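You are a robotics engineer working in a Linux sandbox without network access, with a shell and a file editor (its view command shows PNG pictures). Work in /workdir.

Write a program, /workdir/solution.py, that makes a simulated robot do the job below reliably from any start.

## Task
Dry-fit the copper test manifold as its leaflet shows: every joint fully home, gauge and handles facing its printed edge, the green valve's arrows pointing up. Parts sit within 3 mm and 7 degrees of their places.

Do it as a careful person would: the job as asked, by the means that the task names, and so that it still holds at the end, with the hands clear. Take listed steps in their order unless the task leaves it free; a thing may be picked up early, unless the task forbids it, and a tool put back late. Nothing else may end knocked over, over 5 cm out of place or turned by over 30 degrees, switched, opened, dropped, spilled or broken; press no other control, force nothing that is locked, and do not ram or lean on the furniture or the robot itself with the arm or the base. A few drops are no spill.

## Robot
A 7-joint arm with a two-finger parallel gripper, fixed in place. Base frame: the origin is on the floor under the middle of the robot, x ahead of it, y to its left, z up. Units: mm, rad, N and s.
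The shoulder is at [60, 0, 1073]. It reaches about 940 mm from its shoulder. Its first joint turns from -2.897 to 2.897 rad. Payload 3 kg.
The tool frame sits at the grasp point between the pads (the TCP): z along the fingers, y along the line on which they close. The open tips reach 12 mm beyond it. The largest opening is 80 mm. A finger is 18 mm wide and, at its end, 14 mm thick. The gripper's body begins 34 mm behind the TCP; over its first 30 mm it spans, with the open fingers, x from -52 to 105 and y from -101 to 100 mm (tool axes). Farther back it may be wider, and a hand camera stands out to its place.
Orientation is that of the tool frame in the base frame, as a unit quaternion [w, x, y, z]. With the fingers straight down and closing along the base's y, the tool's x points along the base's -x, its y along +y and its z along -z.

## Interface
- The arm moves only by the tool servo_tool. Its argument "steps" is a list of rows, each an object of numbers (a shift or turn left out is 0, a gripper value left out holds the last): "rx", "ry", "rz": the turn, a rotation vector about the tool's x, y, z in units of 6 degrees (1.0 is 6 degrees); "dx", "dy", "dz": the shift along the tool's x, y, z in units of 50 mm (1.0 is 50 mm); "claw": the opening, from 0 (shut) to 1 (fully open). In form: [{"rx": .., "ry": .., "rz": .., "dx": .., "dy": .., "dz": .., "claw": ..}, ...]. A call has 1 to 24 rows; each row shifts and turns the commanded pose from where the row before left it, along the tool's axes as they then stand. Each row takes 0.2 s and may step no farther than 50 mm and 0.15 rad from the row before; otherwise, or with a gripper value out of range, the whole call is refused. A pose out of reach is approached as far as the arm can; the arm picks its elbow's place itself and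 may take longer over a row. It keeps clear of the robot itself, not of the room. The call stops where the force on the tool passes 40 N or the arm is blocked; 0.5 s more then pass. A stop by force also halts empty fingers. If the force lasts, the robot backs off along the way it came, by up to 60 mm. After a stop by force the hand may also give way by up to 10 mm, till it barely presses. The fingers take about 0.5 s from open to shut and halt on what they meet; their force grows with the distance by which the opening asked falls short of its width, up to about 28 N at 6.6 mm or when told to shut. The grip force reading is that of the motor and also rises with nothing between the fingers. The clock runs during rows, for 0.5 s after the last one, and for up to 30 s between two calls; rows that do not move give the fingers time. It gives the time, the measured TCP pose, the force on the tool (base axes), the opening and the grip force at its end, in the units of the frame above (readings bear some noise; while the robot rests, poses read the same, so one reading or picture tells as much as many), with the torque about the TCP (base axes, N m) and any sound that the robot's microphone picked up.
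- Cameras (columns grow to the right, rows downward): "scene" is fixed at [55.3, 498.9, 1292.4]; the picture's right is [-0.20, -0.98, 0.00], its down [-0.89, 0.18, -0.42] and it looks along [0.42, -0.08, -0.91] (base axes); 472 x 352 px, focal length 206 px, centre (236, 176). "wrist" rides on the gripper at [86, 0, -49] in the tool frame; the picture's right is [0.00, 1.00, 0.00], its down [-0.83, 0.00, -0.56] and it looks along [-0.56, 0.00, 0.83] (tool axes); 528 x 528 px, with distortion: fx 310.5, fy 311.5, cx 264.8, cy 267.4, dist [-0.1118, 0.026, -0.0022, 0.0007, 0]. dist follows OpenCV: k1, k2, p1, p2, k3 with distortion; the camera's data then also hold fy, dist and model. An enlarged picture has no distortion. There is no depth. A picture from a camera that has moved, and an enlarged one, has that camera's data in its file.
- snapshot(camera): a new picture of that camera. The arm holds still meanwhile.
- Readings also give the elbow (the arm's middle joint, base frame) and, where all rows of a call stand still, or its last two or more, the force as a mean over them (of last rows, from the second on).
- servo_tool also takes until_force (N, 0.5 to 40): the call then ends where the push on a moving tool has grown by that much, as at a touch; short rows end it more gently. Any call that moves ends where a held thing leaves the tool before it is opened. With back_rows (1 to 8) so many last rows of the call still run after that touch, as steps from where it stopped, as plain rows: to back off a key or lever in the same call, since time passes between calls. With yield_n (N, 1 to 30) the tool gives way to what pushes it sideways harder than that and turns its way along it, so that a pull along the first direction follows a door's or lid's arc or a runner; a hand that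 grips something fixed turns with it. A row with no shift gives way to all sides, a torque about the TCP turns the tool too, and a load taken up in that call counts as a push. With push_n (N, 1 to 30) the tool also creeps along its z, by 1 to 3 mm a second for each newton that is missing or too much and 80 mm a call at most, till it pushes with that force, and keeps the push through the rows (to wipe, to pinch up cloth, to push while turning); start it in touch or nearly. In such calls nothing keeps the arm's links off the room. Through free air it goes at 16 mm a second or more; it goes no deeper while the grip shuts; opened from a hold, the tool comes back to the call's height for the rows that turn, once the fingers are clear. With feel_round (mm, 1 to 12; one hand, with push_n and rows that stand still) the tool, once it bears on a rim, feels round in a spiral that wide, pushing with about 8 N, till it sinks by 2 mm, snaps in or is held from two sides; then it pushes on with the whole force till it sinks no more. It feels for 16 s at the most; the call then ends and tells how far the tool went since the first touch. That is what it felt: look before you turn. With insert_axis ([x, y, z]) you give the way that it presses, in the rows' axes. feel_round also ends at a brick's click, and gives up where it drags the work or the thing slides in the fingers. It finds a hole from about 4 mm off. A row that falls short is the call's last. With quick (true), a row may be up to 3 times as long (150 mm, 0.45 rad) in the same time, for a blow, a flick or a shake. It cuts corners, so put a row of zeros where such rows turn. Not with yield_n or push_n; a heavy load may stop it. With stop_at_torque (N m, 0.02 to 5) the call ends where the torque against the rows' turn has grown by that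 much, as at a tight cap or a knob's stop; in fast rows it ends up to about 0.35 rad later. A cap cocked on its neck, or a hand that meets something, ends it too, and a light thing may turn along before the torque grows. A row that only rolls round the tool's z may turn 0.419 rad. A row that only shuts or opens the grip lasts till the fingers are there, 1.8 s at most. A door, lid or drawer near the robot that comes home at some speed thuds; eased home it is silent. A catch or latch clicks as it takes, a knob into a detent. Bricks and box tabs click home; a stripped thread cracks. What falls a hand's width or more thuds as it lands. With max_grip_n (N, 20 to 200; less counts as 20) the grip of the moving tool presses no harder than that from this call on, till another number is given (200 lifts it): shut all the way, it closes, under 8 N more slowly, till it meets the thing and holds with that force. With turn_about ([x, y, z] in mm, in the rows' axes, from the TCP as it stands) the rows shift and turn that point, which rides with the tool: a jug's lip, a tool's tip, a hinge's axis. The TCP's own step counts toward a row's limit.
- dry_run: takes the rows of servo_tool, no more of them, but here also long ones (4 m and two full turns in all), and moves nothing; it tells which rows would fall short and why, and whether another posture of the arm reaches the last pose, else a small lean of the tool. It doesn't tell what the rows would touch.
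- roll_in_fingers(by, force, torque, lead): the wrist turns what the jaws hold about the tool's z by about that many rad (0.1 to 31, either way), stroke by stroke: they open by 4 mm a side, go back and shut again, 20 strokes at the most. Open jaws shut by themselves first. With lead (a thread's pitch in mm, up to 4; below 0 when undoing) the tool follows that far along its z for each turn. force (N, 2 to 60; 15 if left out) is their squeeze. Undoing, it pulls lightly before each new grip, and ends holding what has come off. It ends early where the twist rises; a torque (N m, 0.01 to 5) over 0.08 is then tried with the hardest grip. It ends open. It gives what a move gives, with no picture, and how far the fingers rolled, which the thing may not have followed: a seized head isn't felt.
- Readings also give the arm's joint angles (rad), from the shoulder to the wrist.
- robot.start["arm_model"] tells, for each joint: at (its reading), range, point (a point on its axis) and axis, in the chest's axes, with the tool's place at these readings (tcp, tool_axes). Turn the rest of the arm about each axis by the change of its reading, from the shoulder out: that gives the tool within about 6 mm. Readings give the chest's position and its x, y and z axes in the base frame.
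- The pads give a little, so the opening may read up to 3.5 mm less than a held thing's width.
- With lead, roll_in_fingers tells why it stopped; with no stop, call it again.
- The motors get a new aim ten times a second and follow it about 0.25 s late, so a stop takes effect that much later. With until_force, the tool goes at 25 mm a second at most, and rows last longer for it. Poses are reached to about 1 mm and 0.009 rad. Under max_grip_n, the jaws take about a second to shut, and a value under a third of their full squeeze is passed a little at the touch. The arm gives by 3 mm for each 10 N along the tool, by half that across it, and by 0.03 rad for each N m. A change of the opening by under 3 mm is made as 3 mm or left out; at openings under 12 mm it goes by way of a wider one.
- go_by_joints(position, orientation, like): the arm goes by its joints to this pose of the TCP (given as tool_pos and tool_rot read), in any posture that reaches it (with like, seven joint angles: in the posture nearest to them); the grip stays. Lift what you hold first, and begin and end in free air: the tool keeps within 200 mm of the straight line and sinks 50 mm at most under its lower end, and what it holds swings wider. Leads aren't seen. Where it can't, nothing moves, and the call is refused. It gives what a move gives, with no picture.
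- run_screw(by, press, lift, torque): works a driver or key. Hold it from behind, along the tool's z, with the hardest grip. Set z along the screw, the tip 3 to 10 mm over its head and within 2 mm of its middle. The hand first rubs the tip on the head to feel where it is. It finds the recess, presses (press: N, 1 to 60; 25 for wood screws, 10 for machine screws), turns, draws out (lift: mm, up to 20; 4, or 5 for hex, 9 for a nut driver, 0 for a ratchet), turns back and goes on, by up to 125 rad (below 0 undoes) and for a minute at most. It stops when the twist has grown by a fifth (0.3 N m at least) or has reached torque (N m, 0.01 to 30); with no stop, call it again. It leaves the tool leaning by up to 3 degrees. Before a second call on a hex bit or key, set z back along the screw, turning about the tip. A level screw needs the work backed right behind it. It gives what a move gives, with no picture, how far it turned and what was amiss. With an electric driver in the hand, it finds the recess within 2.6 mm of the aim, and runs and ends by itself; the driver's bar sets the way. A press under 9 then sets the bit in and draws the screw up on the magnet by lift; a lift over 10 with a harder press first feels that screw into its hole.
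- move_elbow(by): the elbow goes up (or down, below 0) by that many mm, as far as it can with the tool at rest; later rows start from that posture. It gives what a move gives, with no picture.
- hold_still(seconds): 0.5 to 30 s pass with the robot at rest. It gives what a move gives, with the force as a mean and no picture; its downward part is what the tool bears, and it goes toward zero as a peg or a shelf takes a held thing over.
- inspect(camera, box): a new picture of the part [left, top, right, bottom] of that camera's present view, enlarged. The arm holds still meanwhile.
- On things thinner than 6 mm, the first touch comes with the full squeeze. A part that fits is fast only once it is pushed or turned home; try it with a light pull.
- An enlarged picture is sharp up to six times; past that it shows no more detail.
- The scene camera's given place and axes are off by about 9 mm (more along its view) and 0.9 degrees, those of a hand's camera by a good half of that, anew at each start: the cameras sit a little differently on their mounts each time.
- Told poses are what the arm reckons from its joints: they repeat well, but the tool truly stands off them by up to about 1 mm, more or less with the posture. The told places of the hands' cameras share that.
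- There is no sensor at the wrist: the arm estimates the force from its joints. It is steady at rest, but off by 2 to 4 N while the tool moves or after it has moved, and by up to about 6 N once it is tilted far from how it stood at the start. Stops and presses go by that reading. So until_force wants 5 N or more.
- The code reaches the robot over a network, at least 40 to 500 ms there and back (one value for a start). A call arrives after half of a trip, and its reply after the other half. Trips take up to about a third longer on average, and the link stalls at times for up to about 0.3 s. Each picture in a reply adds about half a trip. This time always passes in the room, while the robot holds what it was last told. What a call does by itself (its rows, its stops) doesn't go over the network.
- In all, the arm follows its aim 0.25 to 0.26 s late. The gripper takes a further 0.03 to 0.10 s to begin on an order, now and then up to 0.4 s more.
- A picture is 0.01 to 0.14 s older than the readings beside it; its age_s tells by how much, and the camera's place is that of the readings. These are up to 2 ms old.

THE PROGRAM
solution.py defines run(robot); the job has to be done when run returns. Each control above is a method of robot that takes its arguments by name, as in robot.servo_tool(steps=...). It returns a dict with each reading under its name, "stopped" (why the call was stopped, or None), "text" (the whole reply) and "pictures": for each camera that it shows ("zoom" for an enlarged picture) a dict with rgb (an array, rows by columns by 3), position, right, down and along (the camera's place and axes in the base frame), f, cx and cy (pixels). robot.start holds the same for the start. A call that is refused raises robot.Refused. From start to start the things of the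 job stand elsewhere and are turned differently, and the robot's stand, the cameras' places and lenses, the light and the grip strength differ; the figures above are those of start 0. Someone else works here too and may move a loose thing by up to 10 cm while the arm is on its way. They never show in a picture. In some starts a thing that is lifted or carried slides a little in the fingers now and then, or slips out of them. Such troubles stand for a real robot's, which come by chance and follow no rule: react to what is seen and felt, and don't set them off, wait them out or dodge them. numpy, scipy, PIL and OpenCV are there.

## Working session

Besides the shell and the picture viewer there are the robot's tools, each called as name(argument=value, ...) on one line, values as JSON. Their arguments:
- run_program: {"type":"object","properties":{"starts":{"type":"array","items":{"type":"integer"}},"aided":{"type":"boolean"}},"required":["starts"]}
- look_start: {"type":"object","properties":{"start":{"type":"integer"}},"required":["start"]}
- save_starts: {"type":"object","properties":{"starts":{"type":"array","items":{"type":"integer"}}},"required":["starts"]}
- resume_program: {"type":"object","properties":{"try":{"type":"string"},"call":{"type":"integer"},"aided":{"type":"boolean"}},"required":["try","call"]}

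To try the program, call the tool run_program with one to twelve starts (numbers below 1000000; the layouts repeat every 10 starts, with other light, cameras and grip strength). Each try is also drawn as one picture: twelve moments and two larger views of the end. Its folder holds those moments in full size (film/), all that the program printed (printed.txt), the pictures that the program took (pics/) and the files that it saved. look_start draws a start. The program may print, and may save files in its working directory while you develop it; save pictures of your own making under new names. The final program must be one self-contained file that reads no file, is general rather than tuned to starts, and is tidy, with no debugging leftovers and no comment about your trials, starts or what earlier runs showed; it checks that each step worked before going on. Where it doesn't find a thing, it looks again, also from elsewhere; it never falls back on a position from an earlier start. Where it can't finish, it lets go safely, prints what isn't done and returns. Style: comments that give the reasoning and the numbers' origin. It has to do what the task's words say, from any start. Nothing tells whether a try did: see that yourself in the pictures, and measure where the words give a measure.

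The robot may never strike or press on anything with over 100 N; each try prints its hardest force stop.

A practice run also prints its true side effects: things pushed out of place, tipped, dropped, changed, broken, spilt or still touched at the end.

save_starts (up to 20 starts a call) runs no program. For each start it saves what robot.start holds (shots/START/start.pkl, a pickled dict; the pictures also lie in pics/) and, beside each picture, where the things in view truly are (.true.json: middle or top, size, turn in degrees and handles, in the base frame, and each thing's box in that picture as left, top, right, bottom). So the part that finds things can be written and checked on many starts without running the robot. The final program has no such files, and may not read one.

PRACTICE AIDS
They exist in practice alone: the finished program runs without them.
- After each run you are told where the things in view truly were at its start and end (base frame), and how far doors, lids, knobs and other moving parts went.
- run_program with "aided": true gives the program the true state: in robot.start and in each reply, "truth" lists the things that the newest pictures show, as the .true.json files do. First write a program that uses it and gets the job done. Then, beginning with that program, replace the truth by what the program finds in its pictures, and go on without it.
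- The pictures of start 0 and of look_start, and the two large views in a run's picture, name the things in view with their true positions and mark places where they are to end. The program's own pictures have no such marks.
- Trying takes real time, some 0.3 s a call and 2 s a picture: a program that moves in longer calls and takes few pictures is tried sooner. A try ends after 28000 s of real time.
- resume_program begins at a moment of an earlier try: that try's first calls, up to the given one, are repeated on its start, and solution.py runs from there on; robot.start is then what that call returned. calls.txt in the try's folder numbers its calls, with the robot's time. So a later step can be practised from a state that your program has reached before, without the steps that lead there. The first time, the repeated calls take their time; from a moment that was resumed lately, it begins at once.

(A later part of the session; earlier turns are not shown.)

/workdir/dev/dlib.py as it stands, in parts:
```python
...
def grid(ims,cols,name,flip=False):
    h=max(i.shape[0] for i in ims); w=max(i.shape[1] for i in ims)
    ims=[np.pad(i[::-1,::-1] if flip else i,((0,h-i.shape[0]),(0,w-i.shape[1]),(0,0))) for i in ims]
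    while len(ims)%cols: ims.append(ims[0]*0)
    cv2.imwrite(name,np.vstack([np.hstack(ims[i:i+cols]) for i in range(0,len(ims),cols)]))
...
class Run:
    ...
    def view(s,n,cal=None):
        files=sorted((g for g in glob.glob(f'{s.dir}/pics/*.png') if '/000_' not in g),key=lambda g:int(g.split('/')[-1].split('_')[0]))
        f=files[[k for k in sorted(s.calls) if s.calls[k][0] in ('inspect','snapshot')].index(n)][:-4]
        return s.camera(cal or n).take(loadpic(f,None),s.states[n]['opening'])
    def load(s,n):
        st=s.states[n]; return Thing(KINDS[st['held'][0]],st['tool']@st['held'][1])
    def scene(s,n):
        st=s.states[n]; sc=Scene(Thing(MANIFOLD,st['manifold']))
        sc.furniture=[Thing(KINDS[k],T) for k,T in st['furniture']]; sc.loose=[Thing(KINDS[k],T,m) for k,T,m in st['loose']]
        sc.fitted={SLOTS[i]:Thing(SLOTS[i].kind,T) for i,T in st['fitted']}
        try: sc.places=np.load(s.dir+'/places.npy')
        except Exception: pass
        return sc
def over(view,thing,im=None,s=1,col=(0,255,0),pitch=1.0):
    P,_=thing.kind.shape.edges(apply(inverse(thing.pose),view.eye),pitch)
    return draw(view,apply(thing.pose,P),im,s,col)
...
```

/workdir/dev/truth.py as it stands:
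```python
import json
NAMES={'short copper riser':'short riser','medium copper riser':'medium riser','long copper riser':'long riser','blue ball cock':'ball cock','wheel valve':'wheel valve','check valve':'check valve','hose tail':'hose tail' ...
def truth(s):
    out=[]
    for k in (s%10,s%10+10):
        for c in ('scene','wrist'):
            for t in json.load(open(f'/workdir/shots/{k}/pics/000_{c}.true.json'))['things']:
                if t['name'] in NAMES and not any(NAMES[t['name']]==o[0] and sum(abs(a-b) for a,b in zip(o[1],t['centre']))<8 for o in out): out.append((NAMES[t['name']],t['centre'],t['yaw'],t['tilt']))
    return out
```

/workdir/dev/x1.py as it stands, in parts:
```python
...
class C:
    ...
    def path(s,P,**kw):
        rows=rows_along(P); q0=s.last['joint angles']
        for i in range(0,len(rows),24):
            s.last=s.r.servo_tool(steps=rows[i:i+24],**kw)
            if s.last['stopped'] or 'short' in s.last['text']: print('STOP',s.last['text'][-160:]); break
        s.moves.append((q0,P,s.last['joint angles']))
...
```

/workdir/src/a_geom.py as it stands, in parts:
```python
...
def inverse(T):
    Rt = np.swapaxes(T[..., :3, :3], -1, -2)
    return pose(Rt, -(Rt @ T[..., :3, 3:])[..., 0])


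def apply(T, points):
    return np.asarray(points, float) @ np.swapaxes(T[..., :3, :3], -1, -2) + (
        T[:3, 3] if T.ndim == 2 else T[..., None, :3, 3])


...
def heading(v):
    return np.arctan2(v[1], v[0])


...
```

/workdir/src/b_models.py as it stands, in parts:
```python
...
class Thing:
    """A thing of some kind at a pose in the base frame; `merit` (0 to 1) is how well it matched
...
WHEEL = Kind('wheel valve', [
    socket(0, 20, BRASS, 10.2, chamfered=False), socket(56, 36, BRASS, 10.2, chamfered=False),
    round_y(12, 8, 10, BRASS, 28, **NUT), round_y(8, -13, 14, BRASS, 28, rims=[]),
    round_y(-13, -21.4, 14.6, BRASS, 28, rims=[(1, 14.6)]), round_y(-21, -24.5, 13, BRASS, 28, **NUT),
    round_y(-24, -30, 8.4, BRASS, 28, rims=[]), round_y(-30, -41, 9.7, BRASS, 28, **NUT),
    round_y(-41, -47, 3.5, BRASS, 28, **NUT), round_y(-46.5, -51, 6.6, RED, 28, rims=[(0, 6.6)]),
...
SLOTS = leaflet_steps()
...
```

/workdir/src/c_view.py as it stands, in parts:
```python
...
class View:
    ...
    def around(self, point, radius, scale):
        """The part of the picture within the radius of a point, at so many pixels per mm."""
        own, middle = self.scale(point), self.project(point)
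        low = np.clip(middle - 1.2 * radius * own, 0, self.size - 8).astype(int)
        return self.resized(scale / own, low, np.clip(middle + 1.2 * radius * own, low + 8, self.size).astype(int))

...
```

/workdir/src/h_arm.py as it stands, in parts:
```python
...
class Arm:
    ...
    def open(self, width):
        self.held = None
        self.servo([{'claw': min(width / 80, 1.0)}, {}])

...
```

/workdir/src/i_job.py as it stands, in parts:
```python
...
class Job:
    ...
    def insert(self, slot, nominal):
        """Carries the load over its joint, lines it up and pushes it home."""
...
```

run_program(starts=[12,13,14,15], aided=true)

```text
start 12: the program ran to its end; ended at 998 s after 454 calls; force stops 0; side effects: none; picture: runs/011_start12/film.png
truly, at the start (base frame, mm): short copper riser middle [392.0, 9.0, 755.0], turned -14.0 degrees; blue ball cock middle [632.0, -172.0, 760.0], turned 94.0 degrees; short copper riser middle [686.0, 300.0, 755.0], turned -128.0 degrees; manifold gauge middle [420.0, -317.0, 788.0], turned -22.0 degrees; medium copper riser middle [606.0, 325.0, 785.0], turned -90.0 degrees; wheel valve middle [383.0, -408.0, 757.0], turned -88.0 degrees; hose tail middle [588.0, 20.0, 774.0], turned -98.0 degrees; medium copper riser middle [606.0, 380.0, 785.0], turned -90.0 degrees; check valve middle [381.0, -203.0, 759.0], turned -118.0 degrees; short copper riser middle [573.0, 473.0, 755.0], turned -72.0 degrees; return bend middle [455.0, 132.0, 763.0], turned -106.0 degrees; long copper riser middle [607.0, 435.0, 821.0], turned -90.0 degrees; short copper riser middle [640.0, 263.0, 755.0], turned -30.0 degrees; blue ball cock middle [693.0, -332.0, 760.0], turned 57.0 degrees; short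 copper riser middle [520.0, 404.0, 773.0], turned 77.0 degrees; air silencer middle [539.0, -257.0, 773.0], turned 93.0 degrees
truly, at the end (base frame, mm): short copper riser middle [560.0, -130.0, 797.0], turned -39.0 degrees; blue ball cock middle [550.0, 170.0, 834.0], turned -90.0 degrees; short copper riser middle [559.0, 171.0, 871.0], turned -85.0 degrees; manifold gauge middle [420.0, -317.0, 788.0], turned -22.0 degrees; medium copper riser middle [559.0, 95.0, 810.0], turned -22.0 degrees; wheel valve middle [535.0, 95.0, 856.0], turned -90.0 degrees; hose tail middle [589.0, 19.0, 774.0], turned -99.0 degrees; medium copper riser middle [560.0, 20.0, 809.0], turned -141.0 degrees; check valve middle [560.0, 20.0, 858.0], turned 67.0 degrees; return bend middle [410.0, 170.0, 763.0], turned 150.0 degrees; long copper riser middle [560.0, -55.0, 845.0], turned 107.0 degrees; blue ball cock middle [550.0, -130.0, 834.0], turned -90.0 degrees; short copper riser middle [559.0, -130.0, 871.0], turned 40.0 degrees; air silencer middle [539.0, -257.0, 773.0], turned 93.0 degrees; manifold leaflet middle [847.0, 51.0, 863.0], turned -91.0 degrees
331 MISHAP the check valve is not where it was seen
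435 MISHAP the silencer is not where it was seen
448 MISHAP no clear way was found for the hand
448 MISHAP the hose tail cannot be put down
448 MISHAP the hose tail cannot be put down
448 MISHAP the hose tail cannot be put down
448 MISHAP the hose tail cannot be put down
448 MISHAP the hose tail cannot be put down
448 MISHAP the hose tail cannot be put down
448 MISHAP the hose tail cannot be put down
448 MISHAP the hose tail cannot be put down
448 MISHAP the hose tail cannot be put down
448 MISHAP the hose tail cannot be put down
448 MISHAP the hose tail cannot be put down
448 MISHAP the hose tail cannot be put down
448 MISHAP the hose tail cannot be put down
448 MISHAP the hose tail cannot be put down
Stopped, since the hose tail over socket 2 could not be fitted.
Not done: the hose tail over socket 2, the short riser over socket 3, the silencer over socket 5, the gauge over socket 1, the return bend over socket 3 and 4.
fitted 11 calls 454 real 624 cpu 118

start 13: the program ran to its end; ended at 1155 s after 617 calls; force stops 0; side effects: none; picture: runs/011_start13/film.png
truly, at the start (base frame, mm): short copper riser middle [667.0, 527.0, 755.0], turned 35.0 degrees; blue ball cock middle [464.0, 106.0, 760.0], turned 128.0 degrees; short copper riser middle [516.0, 585.0, 755.0], turned -134.0 degrees; manifold gauge middle [677.0, -32.0, 770.0], turned 105.0 degrees; medium copper riser middle [646.0, 422.0, 785.0], turned -79.0 degrees; wheel valve middle [637.0, -114.0, 765.0], turned -62.0 degrees; hose tail middle [428.0, 573.0, 740.0], turned 17.0 degrees; medium copper riser middle [636.0, 476.0, 785.0], turned -79.0 degrees; check valve middle [608.0, -256.0, 759.0], turned -3.0 degrees; short copper riser middle [381.0, 298.0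, 755.0], turned 74.0 degrees; return bend middle [559.0, 140.0, 774.0], turned 70.0 degrees; long copper riser middle [626.0, 531.0, 821.0], turned -79.0 degrees; short copper riser middle [680.0, 284.0, 755.0], turned -157.0 degrees; blue ball cock middle [732.0, -247.0, 760.0], turned 17.0 degrees; short copper riser middle [680.0, 582.0, 755.0], turned -34.0 degrees; air silencer middle [650.0, 117.0, 774.0], turned 85.0 degrees
truly, at the end (base frame, mm): short copper riser middle [608.0, 320.0, 871.0], turned -12.0 degrees; blue ball cock middle [600.0, 20.0, 834.0], turned -90.0 degrees; short copper riser middle [610.0, 20.0, 797.0], turned -127.0 degrees; manifold gauge middle [607.0, 320.0, 918.0], turned -90.0 degrees; medium copper riser middle [609.0, 245.0, 810.0], turned -50.0 degrees; wheel valve middle [585.0, 245.0, 856.0], turned -89.0 degrees; hose tail middle [607.0, 246.0, 892.0], turned 10.0 degrees; medium copper riser middle [610.0, 170.0, 809.0], turned -52.0 degrees; check valve middle [610.0, 170.0, 858.0], turned -149.0 degrees; short copper riser middle [610.0, 170.0, 894.0], turned 134.0 degrees; return bend middle [610.0, 133.0, 934.0], turned -90.0 degrees; long copper riser middle [610.0, 95.0, 845.0], turned -38.0 degrees; short copper riser middle [610.0, 320.0, 797.0], turned -62.0 degrees; blue ball cock middle [600.0, 320.0, 834.0], turned -90.0 degrees; short copper riser middle [609.0, 20.0, 871.0], turned 8.0 degrees; air silencer middle [608.0, 20.0, 903.0], turned 172.0 degrees
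433 MISHAP the arm fell short of a pose
The manifold is dry-fitted and checked.
fitted 16 calls 617 real 732 cpu 122

start 14: the program ran to its end; ended at 1886 s after 914 calls; force stops 0; side effects: none; picture: runs/011_start14/film.png
truly, at the start (base frame, mm): short copper riser middle [302.0, 476.0, 755.0], turned -6.0 degrees; blue ball cock middle [558.0, 29.0, 760.0], turned -57.0 degrees; manifold gauge middle [509.0, 100.0, 788.0], turned 86.0 degrees; medium copper riser middle [244.0, 718.0, 785.0], turned -38.0 degrees; wheel valve middle [670.0, 144.0, 748.0], turned -107.0 degrees; hose tail middle [279.0, 698.0, 755.0], turned 115.0 degrees; medium copper riser middle [201.0, 752.0, 785.0], turned -38.0 degrees; check valve middle [339.0, 335.0, 759.0], turned 99.0 degrees; short copper riser middle [-8.0, 518.0, 755.0], turned -148.0 degrees; return bend middle [194.0, 494.0, 763.0], turned 107.0 degrees; long copper riser middle [157.0, 785.0, 821.0], turned -38.0 degrees; short copper riser middle [288.0, 547.0, 774.0], turned 147.0 degrees; blue ball cock middle [391.0, 189.0, 760.0], turned 37.0 degrees; air silencer middle [583.0, 456.0, 755.0], turned 118.0 degrees; pipe board middle [143.0, 677.0, 747.0], turned -38.0 degrees; manifold leaflet middle [451.0, 744.0, 863.0], turned -50.0 degrees
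truly, at the end (base frame, mm): short copper riser middle [488.0, 375.0, 797.0], turned 58.0 degrees; blue ball cock middle [268.0, 581.0, 834.0], turned -45.0 degrees; short copper riser middle [273.0, 587.0, 871.0], turned -27.0 degrees; manifold gauge middle [272.0, 587.0, 918.0], turned -45.0 degrees; medium copper riser middle [328.0, 534.0, 810.0], turned -176.0 degrees; wheel valve middle [311.0, 516.0, 856.0], turned -44.0 degrees; hose tail middle [326.0, 532.0, 892.0], turned 132.0 degrees; medium copper riser middle [382.0, 481.0, 809.0], turned -87.0 degrees; check valve middle [382.0, 481.0, 858.0], turned -130.0 degrees; short copper riser middle [486.0, 375.0, 871.0], turned 137.0 degrees; return bend middle [408.0, 455.0, 934.0], turned 135.0 degrees; long copper riser middle [435.0, 428.0, 845.0], turned -44.0 degrees; short copper riser middle [275.0, 587.0, 797.0], turned 62.0 degrees; blue ball cock middle [481.0, 369.0, 834.0], turned -46.0 degrees; short copper riser middle [382.0, 481.0, 894.0], turned 88.0 degrees; air silencer middle [486.0, 374.0, 903.0], turned 138.0 degrees
115 MISHAP the long riser is not where it was seen
379 MISHAP the wheel valve is not where it was seen
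The manifold is dry-fitted and checked.
fitted 16 calls 914 real 1112 cpu 230

start 15: the program ran to its end; ended at 1235 s after 616 calls; force stops 0; side effects: none; picture: runs/011_start15/film.png
truly, at the start (base frame, mm): short copper riser middle [115.0, 431.0, 755.0], turned 151.0 degrees; blue ball cock middle [602.0, 275.0, 778.0], turned -134.0 degrees; short copper riser middle [388.0, 598.0, 755.0], turned 110.0 degrees; manifold gauge middle [720.0, 318.0, 770.0], turned 11.0 degrees; medium copper riser middle [274.0, 648.0, 785.0], turned -38.0 degrees; wheel valve middle [395.0, 295.0, 757.0], turned 106.0 degrees; hose tail middle [243.0, 795.0, 755.0], turned 21.0 degrees; medium copper riser middle [231.0, 682.0, 785.0], turned -38.0 degrees; check valve middle [484.0, 262.0, 759.0], turned 81.0 degrees; short copper riser middle [105.0, 702.0, 738.0], turned -129.0 degrees; return bend middle [355.0, 472.0, 782.0], turned -55.0 degrees; long copper riser middle [188.0, 716.0, 821.0], turned -38.0 degrees; short copper riser middle [257.0, 334.0, 755.0], turned 136.0 degrees; blue ball cock middle [296.0, 261.0, 760.0], turned 27.0 degrees; short copper riser middle [298.0, 394.0, 755.0], turned -158.0 degrees; air silencer middle [550.0, 314.0, 774.0], turned -137.0 degrees
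truly, at the end (base frame, mm): short copper riser middle [522.0, 339.0, 871.0], turned -136.0 degrees; blue ball cock middle [304.0, 545.0, 834.0], turned -44.0 degrees; short copper riser middle [311.0, 551.0, 797.0], turned -158.0 degrees; manifold gauge middle [309.0, 551.0, 918.0], turned -46.0 degrees; wheel valve middle [346.0, 481.0, 856.0], turned -45.0 degrees; hose tail middle [362.0, 496.0, 892.0], turned -134.0 degrees; medium copper riser middle [417.0, 445.0, 809.0], turned -79.0 degrees; check valve middle [417.0, 445.0, 858.0], turned 55.0 degrees; short copper riser middle [417.0, 445.0, 894.0], turned 158.0 degrees; return bend middle [444.0, 419.0, 934.0], turned 135.0 degrees; long copper riser middle [470.0, 392.0, 845.0], turned -20.0 degrees; short copper riser middle [310.0, 551.0, 871.0], turned -172.0 degrees; blue ball cock middle [516.0, 333.0, 834.0], turned -45.0 degrees; short copper riser middle [523.0, 339.0, 797.0], turned -27.0 degrees; air silencer middle [521.0, 338.0, 903.0], turned -119.0 degrees; pipe board middle [172.0, 607.0, 747.0], turned -38.0 degrees
446 MISHAP the robot refused a move (it found no way there; nothing moved)
The manifold is dry-fitted and checked.
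fitted 16 calls 616 real 789 cpu 125
```

```bash
cd /workdir/runs/011_start12; awk '/===== the hose tail/{f=1} f' log.txt | cut -c1-420 | head -20; echo; grep -B6 -A6 "MISHAP the check valve is not" log.txt | cut -c1-400; tail -22 calls.txt | cut -c1-200
```

```text
[422 579s] ===== the hose tail over socket 2 914.20
[426 585s] examine silencer [-55. -18. 144.] ()
[435 599s] search_near ()
[435 599s] MISHAP the silencer is not where it was seen
[439 606s] examine hose tail [ 0. 29. 45.] ((hose tail [-0. 29. 45.] 0.95 (((hose  284 0.95) (hose  78 0.30)) 2.00 0.74) T:[ 0.   0.3 -0.7] yaw - tilt 0/0))
[439 609s] move True 3.37 11.00 [35. -0. 35.] lean (45 45)
[443 614s] pick [ 0.   -0.08 -0.33] 0.87 0.90 1.00 0.80 T:[ 0.   0.4 -0.4] yaw - tilt 0/0
[447 617s] grip 10.10 11.00 [0.31 0.15 0.38]
[448 618s] MISHAP no clear way was found for the hand
[448 618s] MISHAP the hose tail cannot be put down
[448 618s] MISHAP the hose tail cannot be put down
[448 618s] MISHAP the hose tail cannot be put down
[448 618s] MISHAP the hose tail cannot be put down
[448 618s] MISHAP the hose tail cannot be put down
[448 618s] MISHAP the hose tail cannot be put down
[448 618s] MISHAP the hose tail cannot be put down
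[448 618s] MISHAP the hose tail cannot be put down
[448 618s] MISHAP the hose tail cannot be put down
[448 618s] MISHAP the hose tail cannot be put down
[448 618s] MISHAP the hose tail cannot be put down

[309 439s] push -0.18 (-2.00 -1.10 13.60) [1.4  0.03]
[316 446s]    options (504.49 1167.27) (0.45 0.77)
[316 446s] verify the wheel valve over socket 2 [-0.07 -0.35  0.38] [-0.06 -2.04] -0.21 0.77 0.62 T:[ 0.9  0.3 -0.1] yaw 0.2 tilt 2/2 T:[-0.4  0.5 -0.6] yaw 0.0 tilt 2/0
[316 446s] ===== the check valve over socket 3 685.50
[320 454s] examine check valve [ 223. -179.   30.] ()
[331 471s] search_near ((silencer [-55. -18. 144.] 0.60))
[331 471s] MISHAP the check valve is not where it was seen
[335 478s] examine check valve [ 223. -179.   29.] ((check valve [ 223. -178.   30.] 0.83 (((check 810 0.83)) 1.90 0.76) T:[ 0.2  0.5 -0.1] yaw - tilt 0/179))
[335 478s] arrows [84 25  8 12 17 21 26 31 36 40 45 49 53 57 61 64 68 70 70 49 35 33 32 33 33 33 33 33 33 34 34 34 36] 183.74
[335 479s] move True 0.69 21.00 [-0. -0. 53.] lean (1 0)
[338 482s] pick [ 0.07 -0.05  0.18] 0.83 0.89 1.00 0.77 T:[ 0.1  0.5 -0.3] yaw - tilt 0/0
[342 485s] grip 21.00 21.00 [-0.14  0.16  0.19]
[348 497s] load [ 0.33  0.15 -0.08] [-0.17  0.03  0.01] 0.91 0.91
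433 939.5 s snapshot
434 945.0 s servo_tool
435 945.3 s snapshot
436 951.7 s servo_tool
437 952.1 s inspect
438 957.8 s servo_tool
439 958.0 s inspect
440 964.3 s servo_tool
441 971.9 s go_by_joints
442 974.6 s servo_tool
443 974.8 s inspect
444 976.8 s servo_tool
445 978.4 s servo_tool
446 980.7 s servo_tool
447 982.5 s servo_tool
448 983.8 s servo_tool
449 988.5 s servo_tool
450 989.9 s servo_tool
451 991.9 s servo_tool
452 993.6 s servo_tool
453 996.3 s servo_tool
454 997.4 s go_by_joints
```

View /workdir/runs/011_start13/film.png

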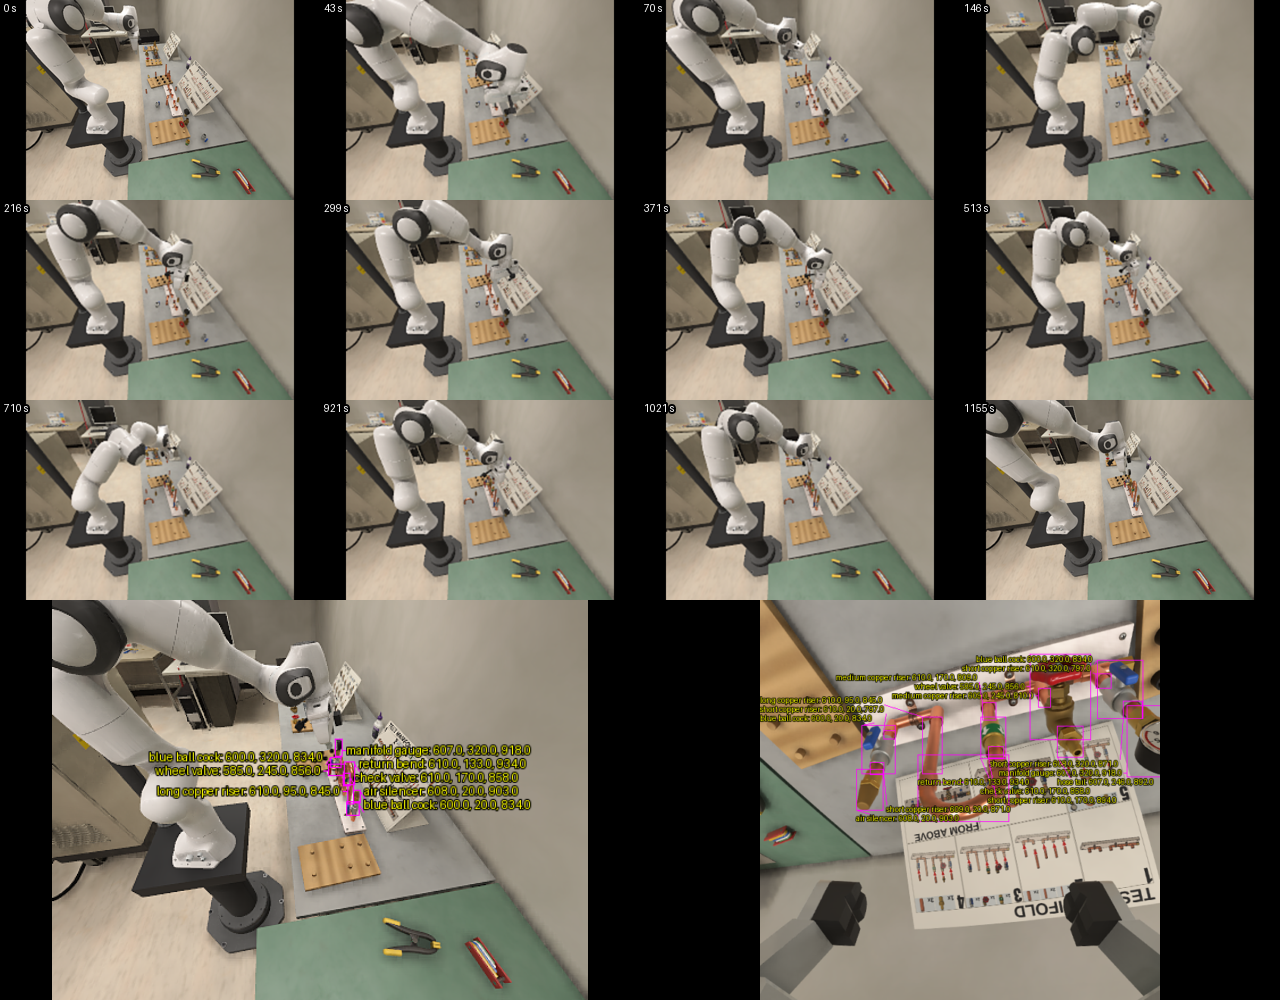

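```bash
cd /workdir; cat > dev/lean.py <<'E'
import sys; sys.path.insert(0,'/workdir/dev')
from dlib import *
from truth import NAMES
def truths(r):
    out=[]
    with open(r.dir+'/truth.pkl','rb') as h:
        while True:
            try: out.append(pickle.load(h))
            except EOFError: return out
if __name__=='__main__':
  for name in sys.argv[2:]:
    r=Run(name); T=truths(r); M=r.states[max(r.states)]['manifold']
    print(name,M[:3,3],np.degrees(heading(M[:3,0])))
    if sys.argv[1]=='k': print(T[-1][1]); break
    for slot in SLOTS:
        nom=Thing(slot.kind,M@slot.pose); last=None; s=''
        for n,tt in T:
            tt=tt['things'] if isinstance(tt,dict) else tt
            for t in tt:
                if NAMES.get(t['name'])==slot.kind.name and np.linalg.norm(nom.centre-t['centre'])<8:
                    d=(np.array(t['centre'])-nom.centre)@M[:3,:3]
                    if last is None or np.abs(d-last).max()>0.45: s+=f' {n}:({d[0]:.1f},{d[1]:.1f},{d[2]:.1f})/{t["tilt"]}'; last=d
        print(slot.kind.name[:6],slot.columns,s[-230:])
E
python dev/lean.py k 011_start13 | cut -c1-1500; python dev/lean.py a 011_start13 011_start14 011_start15
```

```text
011_start13 [609.78 169.54 729.86] -90.04521031656938
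[{'name': 'short copper riser', 'centre': [608.0, 320.0, 871.0], 'size': [16.0, 16.0, 50.0], 'yaw': -12.0, 'tilt': 1, 'foot_top_z': [846.0, 896.0]}, {'name': 'blue ball cock', 'centre': [600.0, 20.0, 834.0], 'size': [28.0, 46.0, 60.0], 'yaw': -90.0, 'tilt': 1, 'foot_top_z': [803.0, 864.0]}, {'name': 'short copper riser', 'centre': [610.0, 20.0, 797.0], 'size': [16.0, 16.0, 50.0], 'yaw': -127.0, 'tilt': 1, 'foot_top_z': [772.0, 822.0]}, {'name': 'manifold gauge', 'centre': [607.0, 320.0, 918.0], 'size': [50.0, 22.0, 80.0], 'yaw': -90.0, 'tilt': 1, 'foot_top_z': [878.0, 958.0]}, {'name': 'medium copper riser', 'centre': [609.0, 245.0, 810.0], 'size': [16.0, 16.0, 75.0], 'yaw': -50.0, 'tilt': 1, 'foot_top_z': [772.0, 847.0]}, {'name': 'wheel valve', 'centre': [585.0, 245.0, 856.0], 'size': [51.0, 73.0, 56.0], 'yaw': -89.0, 'tilt': 2, 'foot_top_z': [827.0, 886.0]}, {'name': 'hose tail', 'centre': [607.0, 246.0, 892.0], 'size': [23.0, 20.0, 50.0], 'yaw': 10.0, 'tilt': 2, 'foot_top_z': [867.0, 918.0]}, {'name': 'medium copper riser', 'centre': [610.0, 170.0, 809.0], 'size': [16.0, 16.0, 75.0], 'yaw': -52.0, 'tilt': 0, 'foot_top_z': [772.0, 847.0]}, {'name': 'check valve', 'centre': [610.0, 170.0, 858.0], 'size': [26.0, 26.0, 58.0], 'yaw': -149.0, 'tilt': 0, 'foot_top_z': [829.0, 887.0]}, {'name': 'short copper riser', 'centre': [610.0, 170.0, 894.0], 'size': [16.0, 16.0, 50.0], 'yaw': 134.0, 'tilt': 0, 'foot_top_z': [869.0, 919.0]}, {'name': 'return bend', 'centre': [610.0, 133.0, 
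011_start13 [609.78 169.54 729.86] -90.04521031656938
short  [1]  76:(-0.5,0.1,0.1)/0
short  [5]  106:(-0.5,0.3,0.1)/0
medium [2]  137:(-0.5,0.2,-0.4)/0 327:(-0.5,-0.8,0.6)/1
medium [3]  192:(-0.5,0.2,-0.4)/0
long r [4]  239:(-0.5,0.3,-0.4)/0
ball c [1]  269:(-0.4,-0.9,0.1)/1
ball c [5]  298:(-0.4,0.3,0.1)/1 417:(-0.4,-0.7,0.1)/1
wheel  [2]  327:(-0.4,-0.9,-0.9)/2
check  [3]  358:(-0.5,0.2,0.1)/0
short  [1]  389:(-0.5,-1.9,0.1)/1
short  [5]  417:(-0.5,-0.7,0.1)/1
hose t [2]  466:(-1.5,-2.8,0.1)/2
short  [3]  496:(-0.5,0.2,0.1)/0
silenc [5]  525:(-0.5,-1.7,-0.1)/1
gauge [1]  555:(-0.5,-2.9,0.3)/1
return [3, 4]  583:(-1.0,0.2,0.2)/0
011_start14 [381.62 480.66 729.7 ] -44.964389489883644
short  [1]  70:(-0.6,-0.1,0.3)/0
short  [5]  97:(-0.1,0.4,0.3)/0
medium [2]  144:(0.1,0.6,-0.2)/0 644:(-0.6,-0.1,0.8)/1
medium [3]  174:(0.0,0.5,-0.2)/0
long r [4]  203:(-0.0,0.5,-0.2)/0
ball c [1]  231:(-0.6,-1.1,0.3)/1 853:(-1.3,-0.3,0.3)/1
ball c [5]  258:(-0.1,-0.5,0.3)/1 821:(-0.8,0.2,0.3)/1
wheel  [2]  644:(0.1,-0.9,-0.7)/2
check  [3]  672:(0.0,0.5,0.3)/0
short  [1]  698:(-0.6,-1.5,0.3)/1 853:(-2.0,-1.5,0.3)/2
short  [5]  725:(-1.5,-1.0,0.3)/1
hose t [2]  758:(-0.6,-3.0,0.3)/2
short  [3]  788:(0.0,0.5,0.3)/0
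silenc [5]  821:(-0.8,-1.7,0.1)/1
gauge [1]  853:(-2.7,-2.2,0.5)/2
return [3, 4]  881:(-0.7,0.5,0.3)/0
011_start15 [417.23 445.59 729.85] -44.983414057594814
short  [1]  74:(-0.4,0.2,0.1)/0 235:(0.3,-0.5,0.1)/1
short  [5]  120:(0.2,-0.6,0.1)/0
medium [2]  147:(-0.4,0.1,-0.4)/0 314:(0.3,-0.6,0.6)/1
medium [3]  179:(0.3,-0.6,-0.4)/0
long r [4]  208:(0.2,-0.6,-0.4)/0
ball c [1]  235:(-0.4,-0.8,0.1)/1
ball c [5]  263:(0.9,-0.9,0.1)/1 507:(-0.6,-0.9,0.1)/1 515:(0.2,-0.2,0.1)/0 524:(-0.6,-0.9,0.1)/1
wheel  [2]  314:(-0.4,-1.4,-0.9)/2
check  [3]  345:(0.3,-0.6,0.1)/0
short  [1]  372:(-0.4,-1.2,0.1)/1
short  [5]  399:(0.2,-2.0,0.1)/1 507:(-0.5,-1.3,0.1)/1
hose t [2]  430:(0.3,-3.4,0.1)/2
short  [3]  481:(0.3,-0.6,0.1)/0
silenc [5]  524:(-0.5,-2.7,-0.1)/1
gauge [1]  552:(-1.1,-2.0,0.3)/1
return [3, 4]  579:(0.2,0.1,0.2)/0
```

```bash
cd /workdir/runs/011_start14; awk '/===== the wheel/{f=1} /===== the check/{f=0} f' log.txt | grep -v "load \|^\[[0-9]* [0-9]*s\]     T\|pick\|grip" | cut -c1-230 | head -60; grep -B3 -A3 "MISHAP the long" log.txt | cut -c1-300
```

```text
[260 385s] ===== the wheel valve over socket 2 542.70
[264 391s] examine return bend [-142. -124.   32.] ((return bend [-142. -124.   32.] 0.85 (((retur 2298 0.85) (retur -418 0.16)) 2.00 0.92) T:[0.7 0.8 1.3] yaw -179.6 tilt 0/0))
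[264 391s] move False 0.29 16.50 [13. -0. 55.] lean (12 11)
[277 404s] put [ 0.44  0.02 -0.87]
[287 415s] examine wheel valve [442. -35.  18.] ((wheel valve [442. -35.  18.] 0.65 (((wheel 2108 0.65)) 2.00 0.71) T:[ 0.4  0.6 -0. ] yaw -178.3 tilt 90/90))
[295 424s] examine return bend [-100. -150.   32.] ((return bend [ -99. -150.   31.] 0.78 (((retur 2216 0.78) (retur 80 0.10)) 2.00 0.88) T:[-0.1  0.5  2. ] yaw -179.6 tilt 0/1))
[295 425s] move False 0.09 16.50 [-2. -0. 57.] lean (1 0)
[306 435s] put [-0.07 -0.33 -0.96]
[315 447s] examine wheel valve [442. -35.  18.] ((wheel valve [442. -35.  19.] 0.62 (((wheel 1936 0.62)) 2.00 0.71) T:[ 0.3  0.8 -0.2] yaw 177.2 tilt 90/91))
[321 456s] examine return bend [-100. -150.   32.] ((return bend [ -99. -151.   32.] 0.77 (((retur 2319 0.77) (retur -216 0.15)) 2.00 0.90) T:[0.1 1.  1.5] yaw -0.4 tilt 0/0))
[321 457s] move False 0.09 16.50 [ 2. -0. 57.] lean (0 0)
[332 467s] put [ 0.58  1.   -0.64]
[341 478s] examine wheel valve [442. -35.  19.] ((wheel valve [442. -35.  18.] 0.62 (((wheel 2068 0.62)) 2.00 0.74) T:[ 0.5  0.4 -0.1] yaw 1.6 tilt 90/90))
[348 488s] examine return bend [-100. -149.   32.] ((return bend [-100. -150.   32.] 0.82 (((retur 2304 0.82) (retur -485 0.11)) 2.00 0.90) T:[-0.3  0.7  1.8] yaw 179.9 tilt 0/0))
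[348 488s] move False 0.09 16.50 [ 2. -0. 57.] lean (0 0)
[359 498s] put [ 0.08 -0.05 -1.11]
[369 509s] examine wheel valve [442. -35.  18.] ((wheel valve [443. -35.  18.] 0.50 (((wheel 1989 0.50)) 2.00 0.69) T:[ 0.3  1.1 -0. ] yaw 177.9 tilt 90/90))
[379 533s] search_near ((silencer [537.  12.  10.] 0.49) (hose tail [608. -12.  15.] 0.47))
[379 533s] MISHAP the wheel valve is not where it was seen
[392 552s] search_all -100 20 ()
[400 566s] search_all 130 20 ((gauge [ 160. -127.  199.] 0.44))
[411 581s] search_all -330 20 ()
[422 592s] gone gauge [ 160.01 -126.62  199.45] 0.92 0.17
[422 601s] search_all 350 20 ((wheel valve [442. -35.  18.] 0.66) (silencer [538.  12.  11.] 0.42))
[428 610s] examine wheel valve [442. -35.  18.] ((wheel valve [442. -35.  18.] 0.68 (((wheel 1940 0.68)) 2.00 0.77) T:[ 0.5  0.8 -0.1] yaw 179.4 tilt 90/90))
[437 620s] examine return bend [-100. -150.   32.] ((return bend [ -99. -150.   32.] 0.82 (((retur 2307 0.82) (retur -790 0.11)) 2.00 0.90) T:[-0.7 -0.   1.4] yaw 179.9 tilt 0/1))
[437 620s] move False 0.09 16.50 [ 2. -0. 57.] lean (1 0)
[449 630s] put [ 0.47  0.63 -1.12]
[458 641s] examine wheel valve [442. -35.  18.] ((wheel valve [442. -35.  18.] 0.66 (((wheel 1995 0.66)) 2.00 0.77) T:[0.6 0.7 0.1] yaw -0.9 tilt 90/90))
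[465 648s] examine return bend [-100. -149.   32.] ((return bend [ -99. -150.   32.] 0.85 (((retur 2387 0.85) (retur -874 0.11)) 2.00 0.94) T:[-0.3  0.1  1.5] yaw -0.2 tilt 0/0))
[465 649s] move False 0.09 16.50 [ 2. -0. 57.] lean (0 0)
[477 660s] put [ 0.45  0.94 -0.62]
[486 670s] examine wheel valve [442. -35.  18.] ((wheel valve [442. -35.  18.] 0.62 (((wheel 2020 0.62)) 2.00 0.77) T:[0.8 0.6 0.1] yaw -0.2 tilt 90/90))
[494 678s] examine return bend [-100. -149.   32.] ((return bend [-100. -149.   32.] 0.80 (((retur 2326 0.80) (retur -680 0.14)) 2.00 0.92) T:[-0.4  0.4  1.5] yaw 0.4 tilt 0/0))
[494 679s] move False 0.09 16.50 [ 2. -0. 57.] lean (0 0)
[505 687s] put [ 0.74  0.49 -0.28]
[515 696s] examine wheel valve [442. -35.  18.] ((wheel valve [442. -35.  18.] 0.62 (((wheel 1725 0.62)) 2.00 0.73) T:[0.3 0.6 0. ] yaw 5.6 tilt 90/91))
[522 705s] examine return bend [-100. -149.   33.] ((return bend [-100. -150.   32.] 0.81 (((retur 2362 0.81) (retur -563 0.17)) 2.00 0.93) T:[0.5 0.8 1.8] yaw 179.6 tilt 0/0))
[522 705s] move False 0.09 16.50 [ 2. -0. 57.] lean (0 0)
[533 714s] put [-0.23  1.11 -0.61]
[543 724s] examine wheel valve [442. -35.  18.] ((wheel valve [442. -35.  18.] 0.66 (((wheel 1868 0.66)) 2.00 0.75) T:[ 0.3  0.6 -0.1] yaw 1.9 tilt 90/90))
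[550 734s] examine return bend [-101. -149.   32.] ((return bend [-101. -150.   32.] 0.74 (((retur 2519 0.74) (retur -702 0.11)) 2.00 0.95) T:[-0.5  0.4  1.5] yaw 179.9 tilt 0/0))
[550 734s] move False 0.09 16.50 [ 2. -0. 57.] lean (0 0)
[561 743s] put [ 0.08  0.37 -0.71]
[570 754s] examine wheel valve [442. -35.  18.] ((wheel valve [442. -35.  18.] 0.71 (((wheel 1764 0.71)) 2.00 0.71) T:[ 0.5  0.9 -0. ] yaw 0.8 tilt 90/90))
[577 762s] examine return bend [-100. -150.   32.] ((return bend [-100. -150.   32.] 0.82 (((retur 2334 0.82) (retur -277 0.17)) 2.00 0.88) T:[-0.   0.3  1.5] yaw 179.8 tilt 0/0))
[577 763s] move False 0.09 16.50 [ 2. -0. 57.] lean (0 0)
[588 772s] put [ 0.16  0.32 -0.31]
[597 781s] examine wheel valve [442. -35.  18.] ((wheel valve [442. -35.  19.] 0.57 (((wheel 1879 0.57)) 2.00 0.77) T:[ 0.8  0.7 -0.5] yaw 175.4 tilt 90/91))
[597 781s] move False 4.97 21.00 [-57.  -0.  17.] lean (14 80)
[611 799s] put [ 1.21  0.83 -0.65]
[620 808s] examine wheel valve [-500. -189.   27.] ((wheel valve [-500. -190.   27.] 0.64 (((wheel 2114 0.71)) 2.00 0.63) T:[-0.   0.6  0. ] yaw -179.9 tilt 3/177))
[620 809s] move True 0.28 21.00 [-0. -0. 54.] lean (3 0)
[631 821s] joint [-0.04  0.43] 0.83 [-75.54   0.12]
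[633 824s] joint [0.27 0.81] 0.92 [-75.6    0.63]
[636 827s] touch 18.56 (-0.80 2.30 -2.70)
[637 834s] round -1.52 [-1.17 -2.62] stopped in row 2: it sank and bears again, or is held from two sides; the commanded pose is now the measured one
[646 841s]    options (626.47 1268.82) (0.48 0.77)
[646 841s] verify the wheel valve over socket 2 [-0.33 -0.71 -0.01] [ 0.01 -1.96] 1.60 0.77 0.60 T:[0.3 0.7 0.1] yaw 0.4 tilt 2/2 T:[-0.6 -0.7 -0.7] yaw 2.0 tilt 2/0
[99 196s] ===== the medium riser over socket 2 215.60
[106 203s] examine long riser [-73.   0.  31.] ()
[115 217s] search_near ()
[115 217s] MISHAP the long riser is not where it was seen
[122 226s] examine medium riser [-265.   71.   55.] ((medium riser [-265.   70.   55.] 0.75 (((short 503 0.62) (mediu 616 0.75)) 1.70 0.85) T:[-0.   0.6  0. ] yaw - tilt 0/1))
[122 227s] move True 0.14 16.00 [-0. -0. 61.] lean (1 0)
[125 230s] pick [0.05 0.3  0.28] 0.81 0.92 0.84 0.89 T:[-0.1  0.3 -0.2] yaw - tilt 0/0
```

```bash
cd /workdir; cat > dev/v.py <<'E'
import sys; sys.path.insert(0,'/workdir/dev')
from dlib import *
r=Run('011_start14')
ims=[]
for n in (287,315,369,597):
    sc=r.scene(n+1); w=[t for t in sc.loose if t.kind is WHEEL]
    pics=[k for k in range(n-8,n+1) if r.calls[k][0]=='inspect'][-2:]
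    for k in pics:
        v=r.view(k); 
        w0=w[0] if w else w0
        v=v.around(w0.centre,70,1.9); im=over(v,w0,s=1,pitch=2.5); ims.append(im)
grid(ims,4,'view/a.png')
E
python dev/v.py
```

```text
(no output)
```

View /workdir/view/a.png

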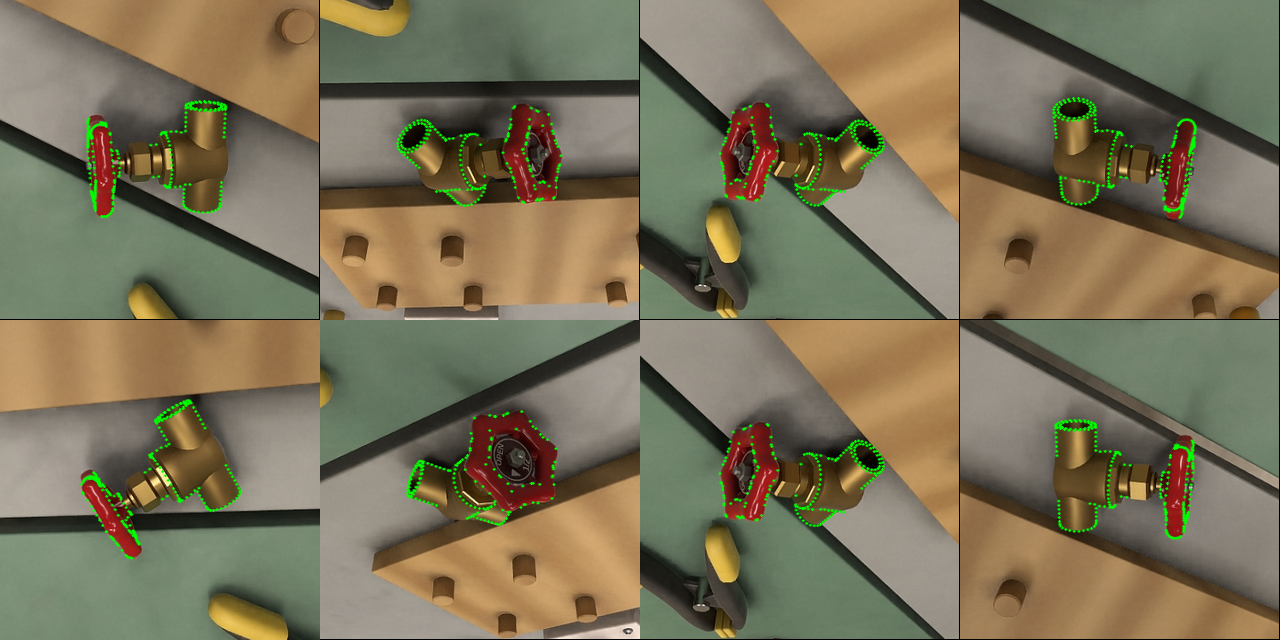

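```bash
cd /workdir; cat > dev/v.py <<'E'
import sys; sys.path.insert(0,'/workdir/dev')
from dlib import *
from truth import truth
from collections import defaultdict
d=defaultdict(list)
for s in range(10,20):
    Mp=pickle.load(open(f'/workdir/dev/scene{s}.pkl','rb'))[0]
    for n,c,y,t in truth(s):
        p=apply(inverse(Mp),np.array(c,float)).round().astype(int)
        if 'medium' in n or 'long' in n:
            if t<5: continue
        if n=='short riser' and t<5: continue
        d[n].append(f'{s}:{p[0]},{p[1]},{p[2]}/{t}')
for k,v in d.items(): print(k,' '.join(v))
E
python dev/v.py; cd runs; grep -h -B4 "MISHAP" 011_start13/log.txt 011_start15/log.txt | cut -c1-250
```

```text
ball cock 10:428,-222,30/0 10:30,-227,30/0 11:-26,-37,49/0 11:455,-132,12/90 12:192,72,31/0 12:352,132,31/0 13:65,-146,30/0 13:417,122,30/0 14:444,-196,30/0 14:213,-200,30/0 15:252,10,48/0 15:45,-217,30/0 16:2,-212,31/0 16:207,-121,31/0 17:193,-93,30/0 17:76,-232,30/0 18:378,-72,48/0 18:274,-246,30/0 19:76,-170,30/0 19:451,-83,30/0
gauge 10:438,29,40/0 11:163,66,40/0 12:337,-140,59/0 13:202,67,40/0 14:359,-180,58/0 15:305,123,40/0 16:389,-26,59/0 17:286,-154,58/0 18:152,-111,40/0 19:145,42,59/0
wheel valve 10:153,-180,27/3 11:172,-125,27/3 12:428,-177,28/3 13:284,27,35/20 14:442,-35,18/90 15:91,-123,27/3 16:458,-188,28/4 17:166,85,27/3 18:279,87,45/3 19:242,-241,27/3
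hose tail 10:-417,75,25/0 11:-160,-170,25/0 12:0,28,45/0 13:-403,-181,10/84 14:-226,81,25/0 15:-370,124,25/0 16:-453,-56,26/0 17:-205,-115,25/0 18:-81,-200,25/0 19:-237,-219,25/0
check valve 10:40,86,29/0 11:420,58,47/0 12:223,-179,30/0 13:426,-2,29/0 14:73,-134,29/0 15:177,-83,29/0 16:116,-227,30/0 17:67,61,29/0 18:440,20,13/90 19:147,-91,29/0
return bend 10:-100,-210,33/0 11:-447,-72,33/0 12:-112,-105,34/0 13:31,-51,44/15 14:-142,-124,33/0 15:-62,-26,52/0 16:-251,-177,34/0 17:-88,-213,33/0 18:-152,-154,33/0 19:-466,-88,33/0
silencer 10:183,-66,11/99 11:197,120,25/0 12:277,-21,44/0 13:54,40,44/0 14:160,124,25/0 15:187,0,44/0 16:101,-140,26/0 17:373,-147,43/0 18:452,-176,25/0 19:48,125,25/0
short riser 11:-202,-145,8/90 15:-402,-39,8/90 18:-429,-82,8/90
[425 545s] move True 4.75 22.00 [20. -0. 23.] lean (28 56)
[427 547s] pick [-0.18  0.21  0.06] 0.78 0.83 1.00 0.86 T:[ 0.2  0.  -0.5] yaw - tilt 84/84
[431 550s] grip 21.50 22.00 [-0.44 -0.19 -0.18]
[433 553s]   reply None 
[433 553s] MISHAP the arm fell short of a pose
--
[437 566s] examine short riser [-402.  -39.    8.] ((short riser [-402.  -39.    8.] 0.87 (((short 531 0.87)) 2.00 0.84) T:[-0.3 -0.4  0.5] yaw - tilt 90/90))
[437 568s] move True 8.31 16.00 [-48.  -0.   8.] lean (4 90)
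[439 570s] pick [-0.14 -0.06 -0.04] 0.89 0.93 1.00 0.98 T:[-0.2 -0.3  0.5] yaw - tilt 90/90
[443 573s] grip 15.00 16.00 [-0.38  0.2   0.67]
[446 577s] MISHAP the robot refused a move (it found no way there; nothing moved)
```

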